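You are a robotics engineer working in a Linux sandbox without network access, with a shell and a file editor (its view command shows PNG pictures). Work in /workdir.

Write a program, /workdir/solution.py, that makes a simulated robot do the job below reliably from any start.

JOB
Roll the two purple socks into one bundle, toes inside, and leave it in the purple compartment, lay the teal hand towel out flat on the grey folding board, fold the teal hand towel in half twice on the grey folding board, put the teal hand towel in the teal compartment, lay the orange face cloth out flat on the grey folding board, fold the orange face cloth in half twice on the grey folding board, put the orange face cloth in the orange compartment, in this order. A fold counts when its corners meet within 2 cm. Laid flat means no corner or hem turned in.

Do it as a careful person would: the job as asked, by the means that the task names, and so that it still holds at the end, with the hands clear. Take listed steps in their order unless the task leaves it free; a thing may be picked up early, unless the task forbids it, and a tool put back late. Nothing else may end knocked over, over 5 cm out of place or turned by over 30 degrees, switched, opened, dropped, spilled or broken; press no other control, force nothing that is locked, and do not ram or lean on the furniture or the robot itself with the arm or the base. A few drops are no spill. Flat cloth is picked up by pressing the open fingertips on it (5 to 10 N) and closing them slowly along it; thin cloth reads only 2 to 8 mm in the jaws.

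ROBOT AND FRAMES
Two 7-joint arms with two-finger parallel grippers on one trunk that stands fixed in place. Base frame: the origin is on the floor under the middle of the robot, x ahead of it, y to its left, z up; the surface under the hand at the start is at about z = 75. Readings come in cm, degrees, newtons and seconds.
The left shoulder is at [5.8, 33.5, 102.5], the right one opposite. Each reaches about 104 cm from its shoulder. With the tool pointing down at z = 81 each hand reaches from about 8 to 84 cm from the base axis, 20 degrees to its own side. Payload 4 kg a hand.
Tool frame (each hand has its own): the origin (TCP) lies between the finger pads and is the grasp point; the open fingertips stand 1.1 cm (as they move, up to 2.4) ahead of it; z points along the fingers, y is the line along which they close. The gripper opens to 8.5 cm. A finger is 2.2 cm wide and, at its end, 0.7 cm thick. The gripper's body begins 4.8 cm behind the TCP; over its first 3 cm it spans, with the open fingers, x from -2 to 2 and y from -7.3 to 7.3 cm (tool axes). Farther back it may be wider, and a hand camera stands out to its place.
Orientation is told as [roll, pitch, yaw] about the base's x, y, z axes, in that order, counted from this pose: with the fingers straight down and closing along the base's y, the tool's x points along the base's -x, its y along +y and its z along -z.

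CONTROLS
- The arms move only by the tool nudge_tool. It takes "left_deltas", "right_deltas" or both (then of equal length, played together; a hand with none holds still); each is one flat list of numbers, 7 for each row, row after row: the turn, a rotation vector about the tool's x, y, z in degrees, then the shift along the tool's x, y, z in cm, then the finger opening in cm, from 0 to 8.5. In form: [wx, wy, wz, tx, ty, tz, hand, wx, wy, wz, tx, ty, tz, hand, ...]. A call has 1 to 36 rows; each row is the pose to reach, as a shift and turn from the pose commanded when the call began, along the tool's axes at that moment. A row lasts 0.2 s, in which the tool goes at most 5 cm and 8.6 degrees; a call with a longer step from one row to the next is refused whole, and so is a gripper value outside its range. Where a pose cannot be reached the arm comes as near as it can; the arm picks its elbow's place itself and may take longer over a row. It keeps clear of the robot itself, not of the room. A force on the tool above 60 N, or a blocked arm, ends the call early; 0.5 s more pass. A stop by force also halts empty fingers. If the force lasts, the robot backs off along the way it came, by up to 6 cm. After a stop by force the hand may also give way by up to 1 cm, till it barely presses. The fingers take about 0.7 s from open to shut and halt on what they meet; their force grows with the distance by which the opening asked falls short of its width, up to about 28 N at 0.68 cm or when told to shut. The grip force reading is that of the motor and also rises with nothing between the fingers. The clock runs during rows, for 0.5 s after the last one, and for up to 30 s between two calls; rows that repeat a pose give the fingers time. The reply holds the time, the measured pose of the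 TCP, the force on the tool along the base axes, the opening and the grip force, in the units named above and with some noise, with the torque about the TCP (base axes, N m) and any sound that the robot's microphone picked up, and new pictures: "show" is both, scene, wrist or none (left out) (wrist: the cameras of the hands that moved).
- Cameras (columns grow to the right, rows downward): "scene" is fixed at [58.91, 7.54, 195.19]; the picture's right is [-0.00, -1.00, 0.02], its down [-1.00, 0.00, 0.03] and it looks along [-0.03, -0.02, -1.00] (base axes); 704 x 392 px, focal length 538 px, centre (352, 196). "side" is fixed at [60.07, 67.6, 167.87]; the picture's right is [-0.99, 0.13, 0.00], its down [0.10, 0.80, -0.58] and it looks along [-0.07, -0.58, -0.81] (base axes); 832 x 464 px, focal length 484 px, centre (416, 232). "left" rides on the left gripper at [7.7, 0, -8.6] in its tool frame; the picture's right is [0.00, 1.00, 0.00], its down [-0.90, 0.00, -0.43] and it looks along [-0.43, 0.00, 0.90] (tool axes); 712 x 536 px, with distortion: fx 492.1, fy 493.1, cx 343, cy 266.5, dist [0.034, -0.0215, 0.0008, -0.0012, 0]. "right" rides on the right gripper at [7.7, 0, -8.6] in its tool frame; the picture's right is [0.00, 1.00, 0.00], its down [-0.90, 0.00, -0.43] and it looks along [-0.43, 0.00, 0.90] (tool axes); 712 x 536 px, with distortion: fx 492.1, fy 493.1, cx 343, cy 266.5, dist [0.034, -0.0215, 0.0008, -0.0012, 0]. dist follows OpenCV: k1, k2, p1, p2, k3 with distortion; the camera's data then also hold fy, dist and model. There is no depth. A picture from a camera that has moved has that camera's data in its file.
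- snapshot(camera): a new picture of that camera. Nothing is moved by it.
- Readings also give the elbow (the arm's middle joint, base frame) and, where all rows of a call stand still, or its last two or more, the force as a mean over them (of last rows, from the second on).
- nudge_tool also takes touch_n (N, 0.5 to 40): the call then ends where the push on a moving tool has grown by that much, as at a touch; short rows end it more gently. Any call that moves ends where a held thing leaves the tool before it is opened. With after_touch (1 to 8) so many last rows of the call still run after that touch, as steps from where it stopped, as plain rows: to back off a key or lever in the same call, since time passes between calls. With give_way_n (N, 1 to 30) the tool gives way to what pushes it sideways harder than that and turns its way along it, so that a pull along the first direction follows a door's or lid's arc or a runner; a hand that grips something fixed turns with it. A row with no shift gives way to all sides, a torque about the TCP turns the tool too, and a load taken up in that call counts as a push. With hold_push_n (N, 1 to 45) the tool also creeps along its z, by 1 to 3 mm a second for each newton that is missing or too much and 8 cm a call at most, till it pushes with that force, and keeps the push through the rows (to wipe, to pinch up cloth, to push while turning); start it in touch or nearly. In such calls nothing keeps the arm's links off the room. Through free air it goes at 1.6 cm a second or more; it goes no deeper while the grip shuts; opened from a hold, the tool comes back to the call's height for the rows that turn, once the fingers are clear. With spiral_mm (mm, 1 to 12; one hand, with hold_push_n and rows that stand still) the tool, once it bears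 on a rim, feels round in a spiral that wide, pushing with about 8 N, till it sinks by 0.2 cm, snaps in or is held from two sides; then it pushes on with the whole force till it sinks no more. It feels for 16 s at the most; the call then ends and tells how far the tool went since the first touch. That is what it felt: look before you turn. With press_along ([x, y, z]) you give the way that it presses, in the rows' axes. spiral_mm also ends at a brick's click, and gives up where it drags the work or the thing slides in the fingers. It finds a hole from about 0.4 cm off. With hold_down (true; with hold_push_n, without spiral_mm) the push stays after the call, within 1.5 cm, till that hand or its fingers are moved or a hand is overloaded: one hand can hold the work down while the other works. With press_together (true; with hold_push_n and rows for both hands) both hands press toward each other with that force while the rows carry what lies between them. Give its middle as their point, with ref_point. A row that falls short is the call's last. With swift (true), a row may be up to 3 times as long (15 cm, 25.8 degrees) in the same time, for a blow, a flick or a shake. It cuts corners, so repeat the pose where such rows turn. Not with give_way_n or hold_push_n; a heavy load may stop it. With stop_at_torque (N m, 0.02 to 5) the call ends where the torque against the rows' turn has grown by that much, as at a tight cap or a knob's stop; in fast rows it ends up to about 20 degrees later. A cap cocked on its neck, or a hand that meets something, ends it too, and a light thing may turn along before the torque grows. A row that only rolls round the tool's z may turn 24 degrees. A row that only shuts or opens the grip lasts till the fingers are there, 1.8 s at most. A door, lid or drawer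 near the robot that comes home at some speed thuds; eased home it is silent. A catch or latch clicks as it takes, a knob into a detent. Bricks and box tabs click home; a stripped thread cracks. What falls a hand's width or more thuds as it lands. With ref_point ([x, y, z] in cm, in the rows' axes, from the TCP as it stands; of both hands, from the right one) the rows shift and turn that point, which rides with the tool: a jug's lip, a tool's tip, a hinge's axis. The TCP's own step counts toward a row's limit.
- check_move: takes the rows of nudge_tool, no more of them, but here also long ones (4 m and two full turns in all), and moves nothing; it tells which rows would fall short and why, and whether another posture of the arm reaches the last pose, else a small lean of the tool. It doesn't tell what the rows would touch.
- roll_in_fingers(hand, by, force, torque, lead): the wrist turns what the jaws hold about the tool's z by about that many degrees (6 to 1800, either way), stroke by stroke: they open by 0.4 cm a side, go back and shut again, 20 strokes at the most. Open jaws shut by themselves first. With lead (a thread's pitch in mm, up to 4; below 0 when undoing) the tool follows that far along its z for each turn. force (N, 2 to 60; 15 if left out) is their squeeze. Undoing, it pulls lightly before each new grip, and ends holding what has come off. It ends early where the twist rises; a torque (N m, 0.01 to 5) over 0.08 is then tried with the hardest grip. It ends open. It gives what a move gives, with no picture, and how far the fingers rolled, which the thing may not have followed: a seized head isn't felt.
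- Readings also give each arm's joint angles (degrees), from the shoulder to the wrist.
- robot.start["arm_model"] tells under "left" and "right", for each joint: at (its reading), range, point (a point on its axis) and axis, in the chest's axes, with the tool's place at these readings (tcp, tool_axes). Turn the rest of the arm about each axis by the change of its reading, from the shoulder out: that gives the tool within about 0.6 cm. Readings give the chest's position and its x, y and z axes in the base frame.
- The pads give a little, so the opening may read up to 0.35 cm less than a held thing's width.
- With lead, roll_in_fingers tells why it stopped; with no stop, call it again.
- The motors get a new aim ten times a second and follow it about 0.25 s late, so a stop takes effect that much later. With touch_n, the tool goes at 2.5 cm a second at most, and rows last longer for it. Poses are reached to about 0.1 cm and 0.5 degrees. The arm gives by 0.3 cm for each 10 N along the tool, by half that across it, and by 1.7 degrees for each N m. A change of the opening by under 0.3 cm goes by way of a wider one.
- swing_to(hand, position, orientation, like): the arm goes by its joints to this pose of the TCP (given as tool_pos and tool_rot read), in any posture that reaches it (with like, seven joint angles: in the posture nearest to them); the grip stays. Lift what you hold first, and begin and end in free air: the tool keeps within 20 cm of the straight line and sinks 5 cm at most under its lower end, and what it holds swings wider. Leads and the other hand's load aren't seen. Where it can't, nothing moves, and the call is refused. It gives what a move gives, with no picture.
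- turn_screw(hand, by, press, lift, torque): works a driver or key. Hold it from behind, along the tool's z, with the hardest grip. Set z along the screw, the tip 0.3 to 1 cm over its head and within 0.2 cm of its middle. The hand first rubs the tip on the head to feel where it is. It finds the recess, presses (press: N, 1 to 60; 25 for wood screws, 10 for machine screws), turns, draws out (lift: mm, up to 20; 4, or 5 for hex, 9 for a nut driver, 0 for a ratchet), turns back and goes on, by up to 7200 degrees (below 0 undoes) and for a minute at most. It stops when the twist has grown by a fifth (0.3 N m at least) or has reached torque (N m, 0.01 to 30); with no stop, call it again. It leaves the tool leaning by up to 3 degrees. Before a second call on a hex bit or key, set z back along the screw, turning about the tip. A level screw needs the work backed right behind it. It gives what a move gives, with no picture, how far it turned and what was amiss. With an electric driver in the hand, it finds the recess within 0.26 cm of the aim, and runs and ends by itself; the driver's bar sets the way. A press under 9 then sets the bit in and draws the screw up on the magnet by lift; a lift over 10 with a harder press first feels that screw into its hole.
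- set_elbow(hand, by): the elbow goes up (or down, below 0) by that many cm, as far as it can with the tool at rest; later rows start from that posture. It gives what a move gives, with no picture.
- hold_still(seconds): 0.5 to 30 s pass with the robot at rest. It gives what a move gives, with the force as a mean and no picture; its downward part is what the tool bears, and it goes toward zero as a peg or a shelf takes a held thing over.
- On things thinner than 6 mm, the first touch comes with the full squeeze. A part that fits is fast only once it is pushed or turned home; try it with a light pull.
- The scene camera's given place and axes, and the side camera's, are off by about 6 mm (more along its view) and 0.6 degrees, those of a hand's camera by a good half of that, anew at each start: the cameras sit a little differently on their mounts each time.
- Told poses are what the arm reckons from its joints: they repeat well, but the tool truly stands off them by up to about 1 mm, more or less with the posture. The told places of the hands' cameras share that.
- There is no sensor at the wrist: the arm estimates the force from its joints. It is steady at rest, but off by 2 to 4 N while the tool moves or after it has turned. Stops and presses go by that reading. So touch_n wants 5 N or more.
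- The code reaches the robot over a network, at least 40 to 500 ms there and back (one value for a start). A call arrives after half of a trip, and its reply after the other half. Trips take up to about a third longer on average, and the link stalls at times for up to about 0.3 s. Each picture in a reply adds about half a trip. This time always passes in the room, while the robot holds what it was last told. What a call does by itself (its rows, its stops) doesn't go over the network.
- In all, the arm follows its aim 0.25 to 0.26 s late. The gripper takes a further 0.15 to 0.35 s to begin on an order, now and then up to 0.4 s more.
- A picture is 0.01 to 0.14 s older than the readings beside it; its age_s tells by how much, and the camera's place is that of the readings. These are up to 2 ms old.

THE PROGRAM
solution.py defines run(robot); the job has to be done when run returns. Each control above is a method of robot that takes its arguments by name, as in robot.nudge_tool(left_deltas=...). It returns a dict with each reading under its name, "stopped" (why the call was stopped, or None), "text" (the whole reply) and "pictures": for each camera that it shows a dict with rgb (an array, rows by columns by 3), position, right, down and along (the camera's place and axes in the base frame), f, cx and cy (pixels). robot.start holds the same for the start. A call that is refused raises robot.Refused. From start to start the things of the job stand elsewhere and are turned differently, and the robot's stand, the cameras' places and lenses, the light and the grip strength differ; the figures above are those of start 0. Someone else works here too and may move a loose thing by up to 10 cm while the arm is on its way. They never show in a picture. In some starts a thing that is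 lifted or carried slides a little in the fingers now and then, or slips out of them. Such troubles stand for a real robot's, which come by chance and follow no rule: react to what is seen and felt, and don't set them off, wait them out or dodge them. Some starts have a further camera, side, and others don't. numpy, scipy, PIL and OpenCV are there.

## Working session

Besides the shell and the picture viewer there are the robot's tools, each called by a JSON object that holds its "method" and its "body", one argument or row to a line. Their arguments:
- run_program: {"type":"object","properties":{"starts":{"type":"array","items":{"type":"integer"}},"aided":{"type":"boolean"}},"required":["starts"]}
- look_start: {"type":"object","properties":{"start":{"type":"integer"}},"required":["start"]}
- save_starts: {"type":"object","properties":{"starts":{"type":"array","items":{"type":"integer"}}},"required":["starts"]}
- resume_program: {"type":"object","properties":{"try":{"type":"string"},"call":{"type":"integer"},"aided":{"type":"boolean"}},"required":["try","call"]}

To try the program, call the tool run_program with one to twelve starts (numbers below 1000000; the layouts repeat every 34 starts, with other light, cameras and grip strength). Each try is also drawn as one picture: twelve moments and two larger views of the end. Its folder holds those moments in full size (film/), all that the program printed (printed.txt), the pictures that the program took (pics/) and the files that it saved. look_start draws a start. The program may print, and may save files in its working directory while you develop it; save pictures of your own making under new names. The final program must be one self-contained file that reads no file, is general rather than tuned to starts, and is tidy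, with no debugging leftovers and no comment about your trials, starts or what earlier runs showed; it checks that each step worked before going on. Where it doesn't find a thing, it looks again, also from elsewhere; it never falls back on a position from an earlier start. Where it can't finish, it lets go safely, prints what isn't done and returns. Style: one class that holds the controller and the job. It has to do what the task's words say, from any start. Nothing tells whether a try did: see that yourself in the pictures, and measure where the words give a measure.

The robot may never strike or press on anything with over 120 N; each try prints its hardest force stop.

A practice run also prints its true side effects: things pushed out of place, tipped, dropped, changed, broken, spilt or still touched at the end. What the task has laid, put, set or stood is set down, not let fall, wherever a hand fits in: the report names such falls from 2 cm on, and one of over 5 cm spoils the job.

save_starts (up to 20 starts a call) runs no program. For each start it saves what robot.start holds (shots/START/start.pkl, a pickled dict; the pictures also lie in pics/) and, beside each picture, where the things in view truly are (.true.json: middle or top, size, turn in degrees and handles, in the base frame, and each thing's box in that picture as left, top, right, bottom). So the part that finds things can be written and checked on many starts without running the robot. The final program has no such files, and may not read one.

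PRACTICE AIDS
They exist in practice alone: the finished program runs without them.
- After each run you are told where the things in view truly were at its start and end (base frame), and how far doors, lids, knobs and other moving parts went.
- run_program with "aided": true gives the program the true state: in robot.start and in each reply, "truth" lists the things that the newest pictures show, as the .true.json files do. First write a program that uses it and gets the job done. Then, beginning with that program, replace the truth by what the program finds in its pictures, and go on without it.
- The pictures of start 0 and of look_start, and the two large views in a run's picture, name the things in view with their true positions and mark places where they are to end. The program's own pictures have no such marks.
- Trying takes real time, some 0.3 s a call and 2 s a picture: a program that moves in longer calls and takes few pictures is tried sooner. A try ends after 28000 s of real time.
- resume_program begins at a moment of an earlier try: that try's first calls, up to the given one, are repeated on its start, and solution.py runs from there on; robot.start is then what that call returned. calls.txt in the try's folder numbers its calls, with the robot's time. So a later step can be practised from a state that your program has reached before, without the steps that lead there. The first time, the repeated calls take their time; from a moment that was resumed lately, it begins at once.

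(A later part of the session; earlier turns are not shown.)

View /workdir/pics/m.jpg

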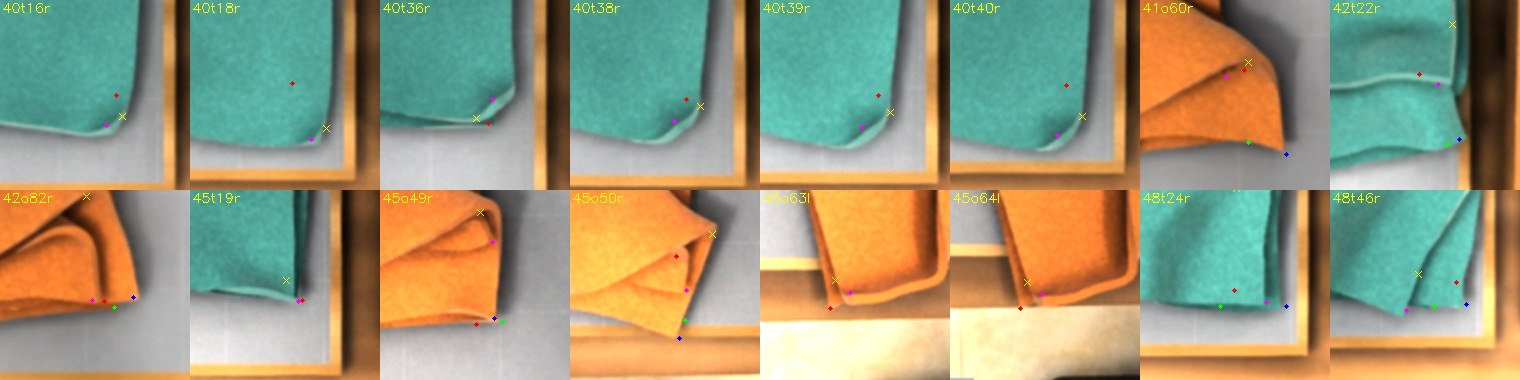

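```bash
cd /workdir/dev; wc -l *.py; cat build.sh; cat a_head.py b_arm.py
```

```text
   148 a_head.py
    11 ana.py
    19 ana2.py
    30 ana3.py
    10 ana4.py
   192 b_arm.py
   265 c_see.py
    13 crop.py
    15 crop2.py
   114 d_socks.py
    71 dev.py
    29 e5.py
    44 e6.py
    34 e7.py
    31 e8.py
   210 e_cloth.py
   193 f_fold.py
    45 fake.py
    36 g_job.py
    13 mk_table.py
    13 mont.py
    14 pinches.py
    18 plans.py
    15 sheet.py
    19 sheet2.py
    13 show_top.py
    16 t_bin.py
    26 t_choice.py
    25 t_corner.py
    12 t_corner2.py
    18 t_corner3.py
    17 t_fake.py
    27 t_fit.py
    22 t_fit2.py
    52 t_fit3.py
    18 t_pair.py
    22 t_set.py
    13 t_spot.py
    31 t_top.py
    18 t_top2.py
     1 table.py
    11 truth.py
    43 v1.py
    22 v2.py
  2009 total
#!/bin/bash
cd /workdir/dev; cat a_head.py b_arm.py c_see.py d_socks.py e_cloth.py f_fold.py $( [ -f g_job.py ] && echo g_job.py ) dev.py $@ > ../solution.py
"""Roll a pair of socks, fold two cloths and sort all three into their compartments.

All places are in the folding board's frame: the origin on the middle of its top,
u away from the robot, v to the left, z up, in cm.
"""
import re

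import cv2
import numpy as np
from scipy import ndimage, optimize
from scipy.spatial.transform import Rotation

HANDS = ('left', 'right')
SIDE = {'left': 1, 'right': -1}
OPEN = 8.5
UP = np.array([0.0, 0.0, 1.0])
DOWN = np.diag([-1.0, 1.0, -1.0])
CAMERA = np.array([7.7, 0.0, -8.6])
CAMERA_AIM = np.array([-0.43, 0.0, 0.903])
POSTURE = (0, 35, -20, 80, 0, 70)

MAT = (18.5, 21.45)
BACK = 19.6
FLOOR = -0.7
CLOTH_SIZE = {'teal': (39.5, 24.5), 'orange': (24.5, 24.5)}
DRAG_OUT, DRAG_BACK = (0, 0.45, 0.75, 1), (0, 0.2, 0.4, 1)
HAND_HULL = ((0, 5.0, -6, 1.5), (0, -5.0, -6, 1.5), (7.7, 0, -9, 3.5), (0, 0, -14, 5.0), (0, 0, -31, 6.5))

CELL = 0.1
U, V = np.meshgrid(np.arange(24, -26, -CELL), np.arange(64, -64, -CELL), indexing='ij')
GRID = np.stack([U, V, 0 * U], -1)
ON_MAT = (np.abs(U) < MAT[0] - 0.6) & (np.abs(V) < MAT[1] - 0.6)
AT_BOARD = (np.abs(U) < MAT[0] + 5.5) & (np.abs(V) < MAT[1] + 3)


class GaveUp(Exception):
    pass


def vec(*values):
    return np.array(values, float)


def at(point, z):
    return vec(point[0], point[1], z)


def length(v):
    return float(np.linalg.norm(v))


def unit(v):
    return v / max(length(v), 1e-9)


def way(degrees):
    return vec(np.cos(np.radians(degrees)), np.sin(np.radians(degrees)), 0)


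def heading(v):
    return float(np.degrees(np.arctan2(v[1], v[0])))


def wrap(degrees, around=0.0, period=360.0):
    return (degrees - around + period / 2) % period - period / 2 + around


def turn(axis, degrees):
    return Rotation.from_rotvec(unit(axis) * np.radians(degrees)).as_matrix()


def tilt(toward, degrees):
    """The turn that makes downward fingers point toward a heading."""
    return turn(way(toward - 90), degrees)


def attitude(yaw, lean=0.0, toward=0.0):
    return tilt(toward, lean) @ turn(UP, yaw) @ DOWN


def angle_between(a, b):
    return float(np.degrees(Rotation.from_matrix(a.T @ b).magnitude()))


def tip_ahead(opening):
    return 2.4 - 1.3 * (opening / OPEN) ** 2


def over(tip, axes, opening):
    """The TCP that puts the fingertips' middle over tip and their lowest edge at its height."""
    low = 1.0 * abs(axes[2, 0]) + (opening / 2 + 0.6) * abs(axes[2, 1])
    return tip + low * UP - tip_ahead(opening) * axes[:, 2]


def cell(points):
    """The plan's rows and columns at these points."""
    return tuple(np.clip(np.round((GRID[0, 0, k] - points[..., k]) / CELL).astype(int), 0, U.shape[k] - 1) for k in (0, 1))


def disc(radius):
    size = 2 * round(radius / CELL) + 1
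    return cv2.getStructuringElement(cv2.MORPH_ELLIPSE, (size, size))


def morph(mask, how, radius):
    return cv2.morphologyEx(mask.astype('u1'), how, disc(radius)) > 0


def area(mask):
    return float(mask.sum()) * CELL ** 2


def blobs(mask, least):
    """The mask's connected parts of at least that area, holes filled, the largest first."""
    labels, count = ndimage.label(mask)
    sizes = np.bincount(labels.ravel(), minlength=count + 1)[1:] * CELL ** 2
    return [ndimage.binary_fill_holes(labels == k + 1) for k in np.argsort(-sizes) if sizes[k] >= least]


def resample(line, step):
    run = np.r_[0, np.cumsum(np.linalg.norm(np.diff(line, axis=0), axis=1))]
    return np.stack([np.interp(np.arange(0, run[-1], step), run, column) for column in line.T], -1)


def outline(mask):
    """The mask's rim, anticlockwise, one point a millimetre."""
    rim = max(cv2.findContours(mask.astype('u1'), cv2.RETR_EXTERNAL, cv2.CHAIN_APPROX_NONE)[0], key=len)[:, 0]
    rim = ndimage.gaussian_filter1d(GRID[rim[:, 1], rim[:, 0]], 1.5, axis=0, mode='wrap')
    rim = resample(np.vstack([rim, rim[:1]]), 0.1)
    return rim if np.cross(rim, np.roll(rim, -1, 0))[:, 2].sum() > 0 else rim[::-1]


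def box(mask):
    """The corners of a roughly oblong mask: near left, near right, far right, far left."""
    rim = outline(mask)
    yaw = wrap(cv2.minAreaRect(rim[:, :2].astype('f4'))[2], 0, 90)
    return np.array([rim[np.argmax(rim @ way(yaw + a))] + 0.15 * way(yaw + a) for a in (135, 225, 315, 45)])


def facing(corners, k):
    """The two directions in which an oblong's near corner k faces: toward the robot and to the side."""
    return np.array([unit(corners[:2].sum(0) - corners[2:].sum(0)), unit(corners[[k, 3 - k]].sum(0) - corners[[1 - k, 2 + k]].sum(0))])


def widest(points):
    return float(np.linalg.norm(points[:, None] - points, axis=-1).max())



class Job:
    def __init__(self, robot):
        self.robot = robot
        self.state = dict(robot.start)
        self.grip = {hand: OPEN for hand in HANDS}
        self.origin, self.axes = np.zeros(3), np.eye(3)
        self.mount = {hand: np.zeros(6) for hand in HANDS}
        self.white = {}
        self.bins = {}
        self.last_held, self.missed = [], []

    # Arms

    def pos(self, hand):
        return self.axes.T @ (vec(*self.state[hand + '_tool_pos']) - self.origin)

    def rot(self, hand):
        told = Rotation.from_euler('xyz', self.state[hand + '_tool_rot'], degrees=True)
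        return self.axes.T @ told.as_matrix() @ DOWN

    def tip(self, hand):
        return self.pos(hand) + tip_ahead(self.grip[hand]) * self.rot(hand)[:, 2]

    def holds(self, hand):
        return self.grip[hand] == 0 and self.state[hand + '_opening'] > 0.09

    def local(self, *point):
        return self.axes.T @ (vec(*point) - self.origin)

    def shoulder(self, hand):
        return self.local(6.0, 33.5 * SIDE[hand], 102.5)

    def nearer_hand(self, *points):
        return min(HANDS, key=lambda hand: max(length(p - self.shoulder(hand)) for p in points))

    def wrist_yaw(self, hand, yaw, period=360.0):
        """The yaw that equals this one and lies in the middle of what the wrist can turn."""
        middle = 150 if period == 360 else 75
        return wrap(yaw, middle * SIDE[hand] - heading(self.axes[:, 0]), period)

    def reaches(self, hand, point, axes):
        """Whether the arm gets there: elbow up, wrist neither straight nor at its stop, hand clear of the wall."""
        if any(point[0] + axes[0] @ ball[:3] + ball[3] > BACK for ball in HAND_HULL):
            return False
        arm = point - 31.0 * axes[:, 2] - self.shoulder(hand)
        span = length(arm)
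        if not 30 < span < 71.5 or length(arm - 42 * UP) < 37:
            return False
        along = arm / span
        rise = unit(UP - along * along[2])
        bend = np.arccos((span ** 2 + 31.4 ** 2 - 42.1 ** 2) / (2 * span * 31.4))
        forearm = along * np.cos(bend) - rise * np.sin(bend)
        beneath = -along * np.sin(bend) - rise * np.cos(bend)
        return forearm @ axes[:, 2] > -0.3 and beneath @ axes[:, 2] > 0.2

    def fit(self, hand, tip, axes, opening=0.0):
        """A pose with the fingertips at tip, leaning only as far from axes as the arm's reach demands."""
        outward = heading(tip - self.shoulder(hand))
        for lean in range(0, 64, 2):
            leans = [turn(axes[:, 1], s * lean) for s in (1, -1)] + [tilt(outward, s * max(lean - 8, 0)) for s in (1, -1)]
            for option in leans:
                pose = over(tip, option @ axes, opening), option @ axes
                if self.reaches(hand, *pose):
                    return pose
        axes = tilt(outward, 50) @ axes
        return over(tip, axes, opening), axes

    def call(self, name, **args):
        reply = getattr(self.robot, name)(**args)
        self.state.update(reply, pictures=reply.get('pictures') or {})
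        return reply

    def move(self, paths, step=4.6, spin=8.2, show=None, retries=3, **options):
        """Take the hands through their waypoints (position, axes, opening; None or nothing keeps one)."""
        now = {h: (self.pos(h), self.rot(h), self.grip[h]) for h in paths}
        base, rows = dict(now), {h: [] for h in paths}
        for k in range(max(map(len, paths.values()))):
            goal, count = {}, 1
            for h, path in paths.items():
                given = (tuple(path[k]) if k < len(path) else ()) + (None,) * 3
                goal[h] = tuple(old if new is None else new for old, new in zip(now[h], given))
                count = max(count, length(goal[h][0] - now[h][0]) / step, angle_between(now[h][1], goal[h][1]) / spin)
            count = int(np.ceil(count - 1e-6))
            for h in paths:
                (p0, r0, g0), (p1, r1, g1) = now[h], goal[h]
                swing = Rotation.from_matrix(r0.T @ r1).as_rotvec()
                for f in np.arange(1, count + 1) / count:
                    rows[h].append((p0 + f * (p1 - p0), r0 @ Rotation.from_rotvec(f * swing).as_matrix(), g0 + f * (g1 - g0)))
            now = goal
        total, first = len(next(iter(rows.values()))), 0
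        while first < total:
            last = first + 1
            while last < min(total, first + 36) and all(angle_between(base[h][1], rows[h][last][1]) < 170 for h in paths):
                last += 1
            args = dict(options, show=show) if show and last == total else dict(options)
            for h in paths:
                p0, r0, _ = base[h]
                flat = []
                for p, r, g in rows[h][first:last]:
                    flat += [*Rotation.from_matrix(r0.T @ r).as_rotvec(degrees=True), *(r0.T @ (p - p0)), np.clip(g, 0, OPEN)]
                args[h + '_deltas'] = [round(float(x), 4) for x in flat]
                base[h] = rows[h][last - 1]
                self.grip[h] = base[h][2]
            stopped = self.call('nudge_tool', **args)['stopped']
            if stopped:
                row = re.search(r'row (\d+)', stopped)
                done = min(first + int(row.group(1)), last) - 1 if row else first
                for h in paths:
                    self.grip[h] = rows[h][done][2]
                if 'left the tool' not in stopped or not retries:
                    return False
                rest = {h: rows[h][done:] for h in paths}
                if 'hold_push_n' in options:
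                    rest = {h: [(at(p, self.pos(h)[2]), r, g) for p, r, g in rest[h]] for h in paths}
                return self.move(rest, step * 1.02, spin * 1.02, show, retries - 1, **options)
            if any(length(self.pos(h) - base[h][0]) > 2.5 for h in paths):
                return False
            first = last
        return True

    def swing(self, hand, point, axes):
        """Go by the joints to a pose, in the posture that leaves the arm the most room."""
        world = self.axes @ axes
        yaw = wrap(heading(world[:, 1]) - 90, 150 * SIDE[hand])
        try:
            self.call('swing_to', hand=hand, position=(self.axes @ point + self.origin).tolist(),
                      orientation=Rotation.from_matrix(world @ DOWN).as_euler('xyz', degrees=True).tolist(),
                      like=[*POSTURE, 150 - yaw * SIDE[hand]])
        except self.robot.Refused:
            return False
        return True

    def wound_up(self, hand):
        joints = self.state[hand + '_joint angles']
        yaw = wrap(heading((self.axes @ self.rot(hand))[:, 1]) - 90, 150 * SIDE[hand])
        return (abs(joints[2] - POSTURE[2]) > 55 or abs(joints[4]) > 80 or joints[5] < 0
                or abs(joints[6] + yaw * SIDE[hand] - 150) > 130)

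    def travel(self, poses, clear=11.0, show=None):
        """Bring empty hands to these poses (position, axes, opening), passing well above the table."""
        paths = {}
        for h, (point, axes, opening) in poses.items():
            here, held = self.pos(h), self.rot(h)
            start, end = at(here, max(here[2], clear)), at(point, max(point[2], clear))
            yaws = [self.wrist_yaw(h, heading(r[:, 1]) - 90) for r in (held, axes)]
            half = (yaws[1] - yaws[0]) / 2
            one, other = turn(UP, half) @ held, turn(UP, -half) @ axes
            upright = Rotation.from_matrix([one, other]).mean().as_matrix()
            aim = unit(held[:, 2] + axes[:, 2])
            normal = np.cross(upright[:, 2], aim)
            midway = turn(normal + 1e-9, np.degrees(np.arcsin(min(length(normal), 1)))) @ upright
            paths[h] = [(start,), ((start + end) / 2, midway, opening), (end, axes), (point,), ()]
        arrived = self.move(paths, step=9, spin=17, swift=True, show=show)
        astray = [h for h in poses if self.wound_up(h) or length(self.pos(h) - poses[h][0]) > 1
                  or angle_between(self.rot(h), poses[h][1]) > 4]
        if astray or not arrived:
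            for h in astray:
                if self.pos(h)[2] < clear + 4:
                    self.move({h: [(at(self.pos(h), clear + 4),)]})
                self.swing(h, at(poses[h][0], max(poses[h][0][2], clear + 4)), poses[h][1])
            arrived = self.move({h: [poses[h], ()] for h in poses}, show=show)
        return arrived

    def pinch(self, grips, watch=None, push=7.5):
        """Press the open fingertips on cloth and close them; grips: tip, axes, opening and a shift while closing.

        With watch (colour, mask) it first looks whether the thing still lies as it was seen.
        """
        poses = {h: self.fit(h, tip, axes, width) for h, (tip, axes, width, _) in grips.items()}
        if not self.travel({h: (p + 7 * UP, r, grips[h][2]) for h, (p, r) in poses.items()}, show='wrist' if watch else None):
            return False
        if watch and self.moved(list(grips), *watch):
            return False
        if not self.move({h: [(p + 2 * UP,), (p + 0.9 * UP,), (p + 0.3 * UP,)] for h, (p, r) in poses.items()}, step=3):
            return False
        paths = {}
        for h, (_, _, width, shift) in grips.items():
            closing = [(self.pos(h) + f * shift, None, (1 - f) * width) for f in np.arange(1, 8) / 7]
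            paths[h] = [()] * 4 + closing + [()] * 2
        self.move(paths, hold_push_n=push, show='wrist')
        return all(self.holds(h) for h in grips)

    def let_go(self, hands, width=3.0, shift=0 * UP, away=0 * UP):
        """Open while shifting, slide off and rise."""
        paths = {}
        for h in hands:
            p = self.pos(h) + shift
            paths[h] = [(p - shift / 2, None, width / 2), (p, None, width), (), (), (p + away + 0.6 * UP,), (p + 1.2 * away + 3 * UP,),
                        (p + 1.2 * away + 6 * UP,)]
        self.move(paths, step=3)
```

```bash
cd /workdir/dev; cat c_see.py
```

```text
    # Pictures

    def camera(self, name, corrected=True):
        """A camera's last picture with its place and axes (right, down, along) in the board's frame."""
        picture = self.state['pictures'][name]
        axes = self.axes.T @ np.stack([picture[k] for k in ('right', 'down', 'along')], 1)
        place = self.local(*picture['position'])
        if corrected and name in self.mount:
            place, axes = self.remounted(place, axes, self.mount[name])
        return picture, place, axes

    @staticmethod
    def remounted(place, axes, error):
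        return place + axes @ error[:3], axes @ Rotation.from_rotvec(error[3:], degrees=True).as_matrix()

    def sample(self, name, points, corrected=True):
        """What a camera shows at these points: log colour, and how steeply each is seen (0 where it isn't)."""
        picture, place, axes = self.camera(name, corrected)
        rays = (points - place).astype('f4')
        x, y, depth = np.moveaxis(rays @ axes.astype('f4'), -1, 0)
        x, y = (np.clip(k / np.maximum(depth, 1e-3), -3, 3) for k in (x, y))
        r2 = x * x + y * y
        seen = (depth > 1) & (r2 < 2.5)
        if name in HANDS:
            seen &= (y < 0.09) | (np.abs(x) < 0.27) & (self.grip[name] > 8)
        if 'dist' in picture:
            k1, k2, p1, p2, k3 = map(float, picture['dist'])
            q = 1 + r2 * (k1 + r2 * (k2 + r2 * k3))
            x, y = x * q + 2 * p1 * x * y + p2 * (r2 + 2 * x * x), y * q + p1 * (r2 + 2 * y * y) + 2 * p2 * x * y
        col, row = picture['cx'] + picture['f'] * x, picture['cy'] + picture.get('fy', picture['f']) * y
        height, width = picture['rgb'].shape[:2]
        seen &= (col > 1) & (col < width - 2) & (row > 1) & (row < height - 2)
        smooth = cv2.GaussianBlur(picture['rgb'].astype('f4'), (0, 0), 0.7)
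        colour = np.log(cv2.remap(smooth, col.astype('f4'), row.astype('f4'), cv2.INTER_LINEAR) + 4)
        return colour - self.white.get(name, 0), seen * -rays[..., 2] / np.linalg.norm(rays, axis=-1)

    def chart(self, cameras, z, anew=True):
        """Join the cameras' last pictures into one plan of the table at height z, with the mat's grey as zero."""
        if anew:
            self.plan, self.steep, self.crease = np.zeros(GRID.shape, 'f4'), np.zeros(U.shape, 'f4'), np.zeros(U.shape, 'f4')
        for name in cameras:
            colour, steep = self.sample(name, GRID + z * UP)
            better, both = steep > self.steep, (np.minimum(steep, self.steep) > 0.7)
            if area(both) > 50:
                colour += np.median(self.plan[both] - colour[both])
            self.plan[better] = colour[better]
            self.crease[better] = ndimage.gaussian_gradient_magnitude(colour.mean(-1), 1.0)[better] / CELL
            self.steep = np.maximum(self.steep, steep)
        self.seen = self.steep > 0

    def tints(self):
        r, g, b = np.moveaxis(cv2.GaussianBlur(self.plan, (0, 0), 0.8), -1, 0)
        return r - g, b - g, g

    def coloured(self, colour):
        """Where the plan shows the colour of the socks or of one of the cloths."""
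        red, blue, light = self.tints()
        if colour == 'purple':
            mask = (red + blue > 0.3) & (red > 0.05) & (blue > 0.12)
        elif colour == 'orange':
            mask = (red - blue > np.where(ON_MAT, 0.5, 0.8)) & (red > 0.2)
        else:
            mask = (red < -0.2) & (blue > -0.25)
        mask = morph(mask & self.seen & (light > -2.2), cv2.MORPH_OPEN, 0.15)
        if colour == 'teal' and mask.any():
            total, weight = (cv2.blur(k.astype('f4'), (41, 41)) for k in (light * mask, mask))
            mask |= morph(mask, cv2.MORPH_CLOSE, 1.5) & (light > total / (weight + 1e-6) + 0.12)
        return mask

    def eye(self, hand, target, height):
        """A pose from which the hand's camera looks at target, from straight above if the arm reaches."""
        target, yaw = at(target, 0), 90 * SIDE[hand]
        outward = heading(target - self.shoulder(hand))
        for lean in sorted(range(-30, 66, 3), key=abs):
            axes = tilt(outward, lean) @ attitude(yaw, 25.5, -yaw)
            point = target - axes @ (height * CAMERA_AIM + CAMERA)
            if self.reaches(hand, point, axes):
                break
        return point, axes, OPEN

    def park(self, hand):
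        return self.eye(hand, vec(np.clip(self.local(52, 0, 0)[0], -12, 0), 33 * SIDE[hand]), 38)

    def look(self, z, targets=(vec(-2, 18), vec(-2, -18)), height=39.0):
        """Chart the board with both hands' cameras."""
        self.travel({h: self.eye(h, target, height) for h, target in zip(HANDS, targets)}, show='wrist')
        self.need_pictures(HANDS)
        self.chart(HANDS, z)

    def look_at(self, hand, target, z, height=36.0, anew=True):
        """Chart a place with one hand's camera; the other hand makes room."""
        poses = {h: self.eye(h, target, height) if h == hand else self.park(h) for h in HANDS}
        self.travel(poses, show='wrist')
        self.need_pictures([hand])
        self.chart([hand], z, anew)

    def need_pictures(self, cameras):
        pictures = dict(self.state.get('pictures') or {})
        for name in cameras:
            if name not in pictures:
                pictures.update(self.call('snapshot', camera=name)['pictures'])
        self.state['pictures'] = pictures

    def moved(self, hands, colour, mask):
        """Whether the hands' cameras show a thing to lie otherwise than in mask."""
        self.need_pictures(hands)
        self.chart(hands, 0.6)
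        near = np.zeros(U.shape, bool)
        for h in hands:
            near |= np.linalg.norm(GRID - at(self.tip(h), 0), axis=-1) < 8
        return area(morph((self.coloured(colour) != mask) & near & self.seen, cv2.MORPH_OPEN, 0.8)) > 6

    # Finding the board and the compartments

    def survey(self):
        for hand in HANDS:
            if self.wound_up(hand):
                self.swing(hand, self.pos(hand), self.rot(hand))
        self.state['pictures'] = self.robot.start['pictures']
        if not self.spot_board():
            for hand in HANDS:
                self.swing(hand, vec(38, 48 * SIDE[hand], 108), attitude(45 * SIDE[hand]))
            self.state['pictures'] = {}
            self.need_pictures(self.robot.start['pictures'])
            if not self.spot_board():
                raise GaveUp('the folding board was not found')
        self.touch_board()
        self.calibrate()

    def spot_board(self):
        """Find roughly, by the fixed cameras, a grey oblong with purple on it and wood round it."""
        x, y = np.meshgrid(np.arange(0, 130, 0.5), np.arange(-110, 130, 0.5), indexing='ij')
        fixed = [name for name in self.state['pictures'] if name not in HANDS]
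        warm, purple = np.zeros(x.shape, 'f4'), np.zeros(x.shape, 'f4')
        for name in fixed:
            colour, steep = self.sample(name, np.stack([x, y, 0 * x + 76], -1))
            r, g, b = np.moveaxis(colour, -1, 0)
            warm += (r - b > 0.2) * (steep > 0) / len(fixed)
            purple += (r + b - 2 * g > 0.3) * (b > g) * (steep > 0) / len(fixed)
        best = (0.0,)
        dx, dy = np.meshgrid(*[np.arange(-32, 32.1, 0.5)] * 2, indexing='ij')
        for yaw in range(-88, 90, 2):
            c, s, _ = way(yaw)
            out = np.maximum(np.abs(dx * c + dy * s) - MAT[0], np.abs(dy * c - dx * s) - MAT[1]) + 0.5
            ring, brim, inside = ((k / k.sum()).astype('f4') for k in ((out > 0) & (out < 2.5), (out <= 0) & (out > -2.5), out <= 0))
            score = cv2.filter2D(warm, -1, ring - brim - inside) + cv2.filter2D(purple, -1, inside)
            k = np.unravel_index(np.argmax(score), score.shape)
            best = max(best, (float(score[k]), x[k], y[k], yaw))
        self.spot_score = best[0]
        if best[0] < 0.45:
            return False
        self.origin, self.axes = vec(best[1], best[2], 76), turn(UP, best[3])
        for name in fixed:
            self.balance(name)
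        self.chart(fixed[:1], 0)
        return True

    def balance(self, name):
        """Take the colour in which a camera shows the mat as its white."""
        self.white.pop(name, None)
        colour, steep = self.sample(name, GRID[::5, ::5])
        r, g, b = np.moveaxis(colour, -1, 0)
        grey = ON_MAT[::5, ::5] & (steep > 0) & (np.abs(r + b - 2 * g) < 0.15) & (r - b < 0.15) & (g > 4)
        if grey.sum() > 50:
            self.white[name] = np.median(colour[grey], 0)

    def touch_board(self):
        """Feel the board's height on a bare spot."""
        bare = ndimage.distance_transform_edt(ON_MAT & ~self.coloured('purple')) * CELL
        hand = self.nearer_hand(0 * UP)
        spot = GRID.reshape(-1, 3)[np.argmax(np.minimum(bare, 5) - 0.01 * np.linalg.norm(GRID - self.shoulder(hand), axis=-1))]
        point, axes = self.fit(hand, spot + 2.5 * UP, attitude(90 * SIDE[hand]))
        self.travel({h: (point + 2 * UP, axes, 0) if h == hand else self.park(h) for h in HANDS})
        self.move({hand: [(point,), (), ()]})
        if not self.move({hand: [(point - 6 * UP,)]}, step=0.3, touch_n=7):
            self.move({hand: [()] * 4}, hold_push_n=5)
            self.origin[2] += (self.pos(hand) - over(0 * UP, self.rot(hand), 0))[2]

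    def mat_edges(self, hand):
        """Rays, in the camera's axes, to the mat's edges: for each edge its normal and the rays."""
        _, place, axes = self.camera(hand, False)
        across, found = np.arange(-3, 3.01, 0.05), []
        for k in range(4):
            normal, along = way(90 * k), way(90 * k + 90)
            feet = MAT[k % 2] * normal + np.arange(3 - MAT[1 - k % 2], MAT[1 - k % 2] - 3, 0.5)[:, None] * along
            colour, steep = self.sample(hand, feet[:, None] + across[:, None] * normal, False)
            warmth = ndimage.gaussian_filter1d(colour[..., 0] - colour[..., 2], 1.0, axis=1)
            points = []
            for foot, profile, seen in zip(feet, warmth, steep > 0):
                i = np.argmax(profile > 0.28)
                if 12 < i < len(across) - 8 and seen[i - 12:i + 8].all() and np.abs(profile[i - 12:i - 6]).max() < 0.1:
                    points.append(foot + np.interp(0.28, profile[i - 1:i + 1], across[i - 1:i + 1]) * normal)
            if len(points) > 8:
                found.append((hand, place, axes, k, (np.array(points) - place) @ axes))
        return found

    def calibrate(self):
        """Fit the board's place and the mounting errors of the hands' cameras to the mat's edges in several views."""
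        edges = []
        for view in range(3):
            if view == 0:
                poses = {h: self.eye(h, vec(-2, 16 * SIDE[h]), 39) for h in HANDS}
            else:
                poses = {h: (*self.fit(h, vec((-1, -12)[view - 1], 17 * SIDE[h], 18), attitude((180, 20)[view - 1] * SIDE[h]), OPEN), OPEN)
                         for h in HANDS}
            self.travel(poses, show='wrist')
            self.need_pictures(HANDS)
            for h in HANDS:
                if view == 0:
                    self.balance(h)
                edges += self.mat_edges(h)
        if len({edge[3] for edge in edges}) < 4:
            raise GaveUp('the edges of the folding board were not found')

        def misfit(x):
            parts = [np.r_[8 * (x[3:5] - MAT), x[5:]] * 0.28]
            for hand, place, axes, k, rays in edges:
                place, axes = self.remounted(place, axes, x[5:11] if hand == 'left' else x[11:])
                rays = rays @ axes.T
                hits = place - rays * place[2] / rays[:, 2:]
                parts.append((hits - at(x, 0)) @ way(90 * k + x[2]) - x[3 + k % 2])
            return np.concatenate(parts)

        self.fitted = optimize.least_squares(misfit, np.r_[0, 0, 0, MAT, np.zeros(12)], loss='soft_l1', f_scale=0.08)
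        x = self.fitted.x
        self.mount = {'left': x[5:11], 'right': x[11:]}
        self.origin, self.axes = self.origin + self.axes @ at(x, 0), self.axes @ turn(UP, x[2])

    def compartments(self):
        """The floors of the three compartments in the plan, by colour."""
        red, blue, light = self.tints()
        floors = {'purple': (red + blue > 0.35) & (blue > 0.15), 'teal': (red < -0.3) & (blue > -0.25),
                  'orange': (red - blue > 1.0)}
        found = {}
        for colour, mask in floors.items():
            for part in blobs(morph(mask & self.seen & ~AT_BOARD, cv2.MORPH_OPEN, 0.5), 100):
                _, size, _ = cv2.minAreaRect(outline(part)[:, :2].astype('f4'))
                if area(part) > 0.8 * size[0] * size[1]:
                    found.setdefault(colour, []).append(box(part))
        return found

    def find_sorter(self):
        """Find the three compartments that lie side by side: by a fixed camera or a hand's, then from close by."""
        def side_by_side():
            found = self.compartments()
            for purple in found.get('purple', []):
                near = {c: min(found[c], key=lambda k: length(k.mean(0) - purple.mean(0))) for c in found}
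                if len(near) == 3 and all(length(k.mean(0) - purple.mean(0)) < 24 for k in near.values()):
                    return near
            return None

        self.need_pictures(['scene'])
        self.balance('scene')
        self.chart(['scene'], FLOOR)
        rough = side_by_side()
        places = [(np.min(list(rough.values()), (0, 1)) + np.max(list(rough.values()), (0, 1))) / 2] if rough else []
        for place in places + [vec(0, -42, 0), vec(0, 42, 0)]:
            hand = self.nearer_hand(place)
            for u in (-8.5, 8.5):
                self.look_at(hand, place + vec(u, 2 * SIDE[hand], 0), FLOOR, 40, anew=u < 0)
            self.bins = side_by_side() or rough
            if self.bins:
                return
        raise GaveUp('the compartments were not found')
```

```bash
cd /workdir/dev; cat f_fold.py g_job.py
```

```text
    # Folding

    def top_corner(self, mask, corner, outward):
        """The corner of the uppermost layer, bounded by the shadows along its hems, near a corner of the outline."""
        near = mask & (np.linalg.norm(GRID - corner, axis=-1) < 11)
        crease = ndimage.gaussian_filter(self.crease, 1.0)
        plain = near & (crease < np.median(crease[near]) + 0.125)
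        middle = blobs(morph(plain, cv2.MORPH_OPEN, 1.3), 5)
        if not middle:
            return corner - 5 * outward
        points = GRID[ndimage.binary_dilation(middle[0], iterations=12, mask=plain)]
        return points[np.argmax(points @ outward)] + 0.4 * outward

    def layer_corners(self, mask, expected, drag, outward):
        """Where the corners of a pile of layers lie, the lowest first.

        The uppermost is seen; the others follow it by their shares in drag, and are bounded by the outline.
        outward holds the two directions in which the pile's corner faces.
        """
        rim, diagonal = outline(mask), unit(outward.sum(0))
        corner = rim[np.argmax(rim @ diagonal)]
        layers = expected + np.outer(drag, self.top_corner(mask, corner, diagonal) - expected[-1])
        for direction in outward:
            reach, out = np.max(rim[np.linalg.norm(rim - corner, axis=1) < 3.5] @ direction), layers @ direction
            bounded = np.minimum(out[:-1], reach)
            if reach > out[-1] + 0.4:
                bounded[np.argmax(out[:-1])] = reach
            layers[:-1] += np.outer(bounded - out[:-1], direction)
        return layers

    def turn_over(self, grips, goals, cant, height):
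        """Carry the held edges in an arc to their goals and let them lie down."""
        paths = {}
        for h, goal in goals.items():
            start = at(self.tip(h), 0)
            course, rise = unit(goal - start), length(goal - start) / 2
            axes = tilt(heading(course), -cant) @ grips[h][1]
            paths[h] = [self.fit(h, start + f * (goal - start) + (z * rise + f * height) * UP, axes)
                        for f, z in ((0.08, 0.3), (0.3, 0.72), (0.55, 0.82), (0.8, 0.52), (0.95, 0.16), (1, 0))] + [()]
        self.move(paths, step=2.5, show='wrist')
        self.note('put')
        self.let_go(list(goals), 3.6, 1.7 * course)

    def stroke(self, strokes, z):
        """Slide the upper layers along with closed fingertips; strokes: for each hand the spot and the shift."""
        poses = {h: self.fit(h, at(spot, z), attitude(90 * SIDE[h], 12 * (len(strokes) - 1), -90 * SIDE[h])) for h, (spot, _) in strokes.items()}
        self.travel({h: (poses[h][0] + 4 * UP, poses[h][1], 0) if h in poses else self.park(h) for h in HANDS})
        self.move({h: [poses[h]] for h in poses}, step=1.5)
        self.move({h: [()] * 4 + [(self.pos(h) + shift + 0.3 * unit(shift),), (), ()] for h, (_, shift) in strokes.items()},
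                  step=0.4, hold_push_n=self.P['push'])
        self.move({h: [(self.pos(h) + 1 * UP,), (self.pos(h) + 6 * UP,)] for h in poses})

    def fold_first(self, colour, flat, lead):
        """Bring the two far corners onto the near ones, shifted by lead; whether it could take them."""
        grips, goals = {}, {}
        for h, (far, near, far_other, near_other) in zip(HANDS, (flat[[3, 0, 2, 1]], flat[[2, 1, 3, 0]])):
            inward, along = unit(near - far), unit(far_other - far)
            grips[h] = self.edge_grip(far + 1.6 * along, inward, wrap(heading(inward) - 180) + 90 * SIDE[h], 2.7, 4, along)
            goals[h] = near + lead + 1.6 * unit(near_other - near) - 1.8 * inward
        if not self.pinch(grips, (colour, self.coloured(colour))):
            self.let_go(HANDS)
            return False
        self.note('pinched')
        self.turn_over(grips, goals, 4, 1.0)
        return True

    def true_up_first(self, colour, flat, lead):
        """Stroke the halved cloth till its corners meet; gives the pair of corners at each end, or None."""
        pairs = [np.array([corner, corner]) for corner in flat[:2]]
        for strokes_left in range(4, -1, -1):
            self.look(1.0, (flat[0] + vec(2, -1.5, 0), flat[1] + vec(2, 1.5, 0)), 36)
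            mask = self.cloth(colour)
            if mask is None or not self.has_size(mask, colour, (1, 0.5)):
                return None
            strokes = {}
            for k, h in enumerate(HANDS):
                outward = facing(flat, k)
                lower, upper = pairs[k] = self.layer_corners(mask, pairs[k], (0, 1), outward)
                if length(lower + lead - upper) > 0.7:
                    strokes[h] = upper - 3 * outward.sum(0), lower + lead - upper
            gap = max(map(widest, pairs))
            self.note('first', np.array(pairs)[..., :2].ravel(), gap)
            if gap > 6:
                return None
            if not strokes or not strokes_left:
                return pairs if gap < 1.8 else None
            self.stroke(strokes, 0.9)

    def has_size(self, mask, colour, shares):
        """Whether a mask is an oblong whose sides are about these shares of the cloth's."""
        corners, sides = box(mask), np.multiply(CLOTH_SIZE[colour], shares)
        found = np.linalg.norm(corners - np.roll(corners, -1, 0), axis=1).reshape(2, 2).mean(0)
        return np.abs(found - sides).max() < 3.5 and area(mask) > 0.85 * np.prod(found)

    def fold_second(self, colour, flat, pairs, stay):
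        """Bring one end of the halved cloth onto the other (stay: 0 where the left end stays, 1 for the right)."""
        way_of, hand, other = self.P['second'], HANDS[1 - stay], HANDS[stay]
        ends = [pair.mean(0) - way_of['aside'] * facing(flat, k)[0] for k, pair in enumerate(pairs)]
        inward = unit(ends[stay] - ends[1 - stay])
        start, goal = (ends[k] + ((pairs[k][0] - ends[k]) @ inward) * inward for k in (1 - stay, stay))
        yaw = wrap(heading(inward) + 90, 150 * SIDE[hand], 180)
        grips = {hand: self.edge_grip(start, inward, yaw, way_of['depth'], way_of['cant'])}
        shown = self.coloured(colour)
        self.travel({other: self.park(other)})
        if not self.pinch(grips, (colour, shown)):
            self.let_go([hand])
            return False
        self.note('pinched')
        self.turn_over(grips, {hand: goal - way_of['short'] * inward}, way_of['cant'], 1.8)
        return True

    def true_up_second(self, colour, flat, pairs, stay):
        """Stroke the quartered cloth till its four corners meet; gives the widest gap between them."""
        hand, outward = HANDS[stay], facing(flat, stay)
        lower, upper = pairs[stay]
        skew = (facing(flat, 1 - stay) @ (pairs[1 - stay][1] - pairs[1 - stay][0]) + (-0.5, 1.7)) @ outward
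        layers, drag = np.array([lower, upper, lower + skew, lower]), (0, 0, 1, 1)
        shifts = [vec(a, b) @ outward for a in np.arange(-4, 4.1, 0.2) for b in np.arange(-4, 4.1, 0.2)]

        def drag_of(shift):
            return DRAG_OUT if shift @ outward[1] > -0.3 else DRAG_BACK

        for strokes_left in range(3, -1, -1):
            self.look_at(hand, lower - (2, 3) @ outward, 1.6, 36)
            mask = self.cloth(colour)
            if mask is None or not self.has_size(mask, colour, (0.5, 0.5)):
                return np.inf
            layers = self.layer_corners(mask, layers, drag, outward)
            shift = min(shifts, key=lambda s: widest(layers + np.outer(drag_of(s), s)) + 0.1 * length(s))
            gap, drag = widest(layers), drag_of(shift)
            self.note('second', layers[:, :2].ravel(), gap, shift)
            if gap < 1.3 or gap > 6 or widest(layers + np.outer(drag, shift)) > gap - 0.3 or not strokes_left:
                return gap
            self.stroke({hand: (layers[-1] - self.P['spot'] * outward.sum(0), shift)}, 1.9)

    def fold(self, colour, flat, stay):
        """Fold the flat cloth in half twice; gives the widest gap between its corners."""
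        lead = self.P['lead'] * facing(flat, stay)[1]
        if not self.fold_first(colour, flat, lead):
            return np.inf
        for _ in range(3):
            pairs = self.true_up_first(colour, flat, lead)
            if pairs is None:
                break
            if self.fold_second(colour, flat, pairs, stay):
                return self.true_up_second(colour, flat, pairs, stay)
        return np.inf

    # Putting a cloth away

    def view_compartment(self, colour):
        """Chart a compartment from above, following it if the sorter has been moved."""
        hand = self.nearer_hand(self.bins[colour].mean(0))
        self.look_at(hand, self.bins[colour].mean(0) + vec(0, 5 * SIDE[hand], 0), FLOOR + 0.7, 42)

    def stow_cloth(self, colour, stay):
        """Take the folded cloth by its four corners together, carry it hanging and lay it in its compartment."""
        way_of, hand = self.P['stow'], HANDS[stay]
        for _ in range(3):
            mask = self.cloth(colour)
            if mask is None or not self.has_size(mask, colour, (0.5, 0.5)):
                return False
            packet = box(mask)
            outward = facing(packet, stay)
            inward = -unit(outward.sum(0))
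            spot, yaw = packet[stay] + way_of['depth'] * inward, wrap(heading(inward), 150 * SIDE[hand], 180)
            if self.pinch({hand: (at(spot, 0.2), attitude(yaw), way_of['width'], 0 * UP)}, (colour, self.coloured(colour)), push=way_of['push']):
                break
            self.let_go([hand], OPEN)
            self.look_at(hand, packet[stay] - (2, 3) @ outward, 1.6, 36)
        else:
            return False
        self.note('pinched')
        walls, tail = self.bins[colour], packet[2 + stay] - spot
        twist = wrap(heading(facing(walls, stay)[0]) - heading(outward[0]))
        spare = max(length(walls[0] - walls[1]) - length(packet[0] - packet[1]) - 6, 0) / 2
        goal = walls.mean(0) + turn(UP, twist) @ (spot - packet.mean(0)) + (0.3, spare) @ facing(walls, stay)
        hang, swerve = length(tail), 0.7 * wrap(heading(tail) - heading(inward))
        lifting = [at(spot + f * tail, z * hang) for f, z in ((0.02, 0.25), (0.2, 0.6), (0.5, 0.9))] + [at(spot + 0.6 * tail, hang + 4)]
        self.move({hand: [self.fit(hand, p, attitude(yaw)) for p in lifting] + [()]}, step=2, show='both')
        self.note('hanging')
        tail, axes = turn(UP, twist) @ tail, attitude(yaw + twist + swerve)
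        if self.holds(hand):
            self.move({hand: [self.fit(hand, at(goal + 0.75 * tail, hang + 4), axes), ()]}, step=2)
        if self.holds(hand):
            laying = ((0.75, 0.95), (0.45, 0.72), (0.22, 0.45), (0.08, 0.2), (0, 0))
            self.move({hand: [self.fit(hand, at(goal + f * tail, FLOOR + 0.4 + z * hang), axes) for f, z in laying] + [()]}, step=2, show='both')
        held = self.holds(hand)
        self.note('put')
        self.let_go([hand], way_of['open'])
        self.view_compartment(colour)
        return held

    # The job

    def put_socks_away(self):
        self.stow_socks(*self.roll_socks(*self.stack_socks()))

    def put_cloth_away(self, colour):
        stay = HANDS.index(self.nearer_hand(self.bins[colour].mean(0)))
        for tries_left in range(3, -1, -1):
            gap = self.fold(colour, self.flatten(colour), stay)
            if gap < (self.P['accept'] if tries_left else 4) and self.stow_cloth(colour, stay):
                return
        raise GaveUp(f'the {colour} cloth could not be folded and put in its compartment')

    def clear_hands(self):
        """Set down on the board whatever is held and take both hands out of the way."""
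        holding = [h for h in HANDS if self.holds(h)]
        if holding:
            self.move({h: [self.fit(h, vec(-4, 10 * SIDE[h], z), self.rot(h)) for z in (max(self.tip(h)[2], 10), 2)] for h in holding})
            self.let_go(holding, 6.0)
        self.travel({h: self.park(h) for h in HANDS})

    def run(self):
        left = ['the purple socks', 'the teal hand towel', 'the orange face cloth']
        try:
            self.survey()
            self.find_sorter()
            self.put_socks_away()
            left.pop(0)
            for colour in CLOTH_SIZE:
                self.put_cloth_away(colour)
                left.pop(0)
        except (GaveUp, self.robot.Refused) as trouble:
            print(f'Stopped: {trouble}. Not done: {", ".join(left)}.')
        if self.bins:
            self.clear_hands()
```

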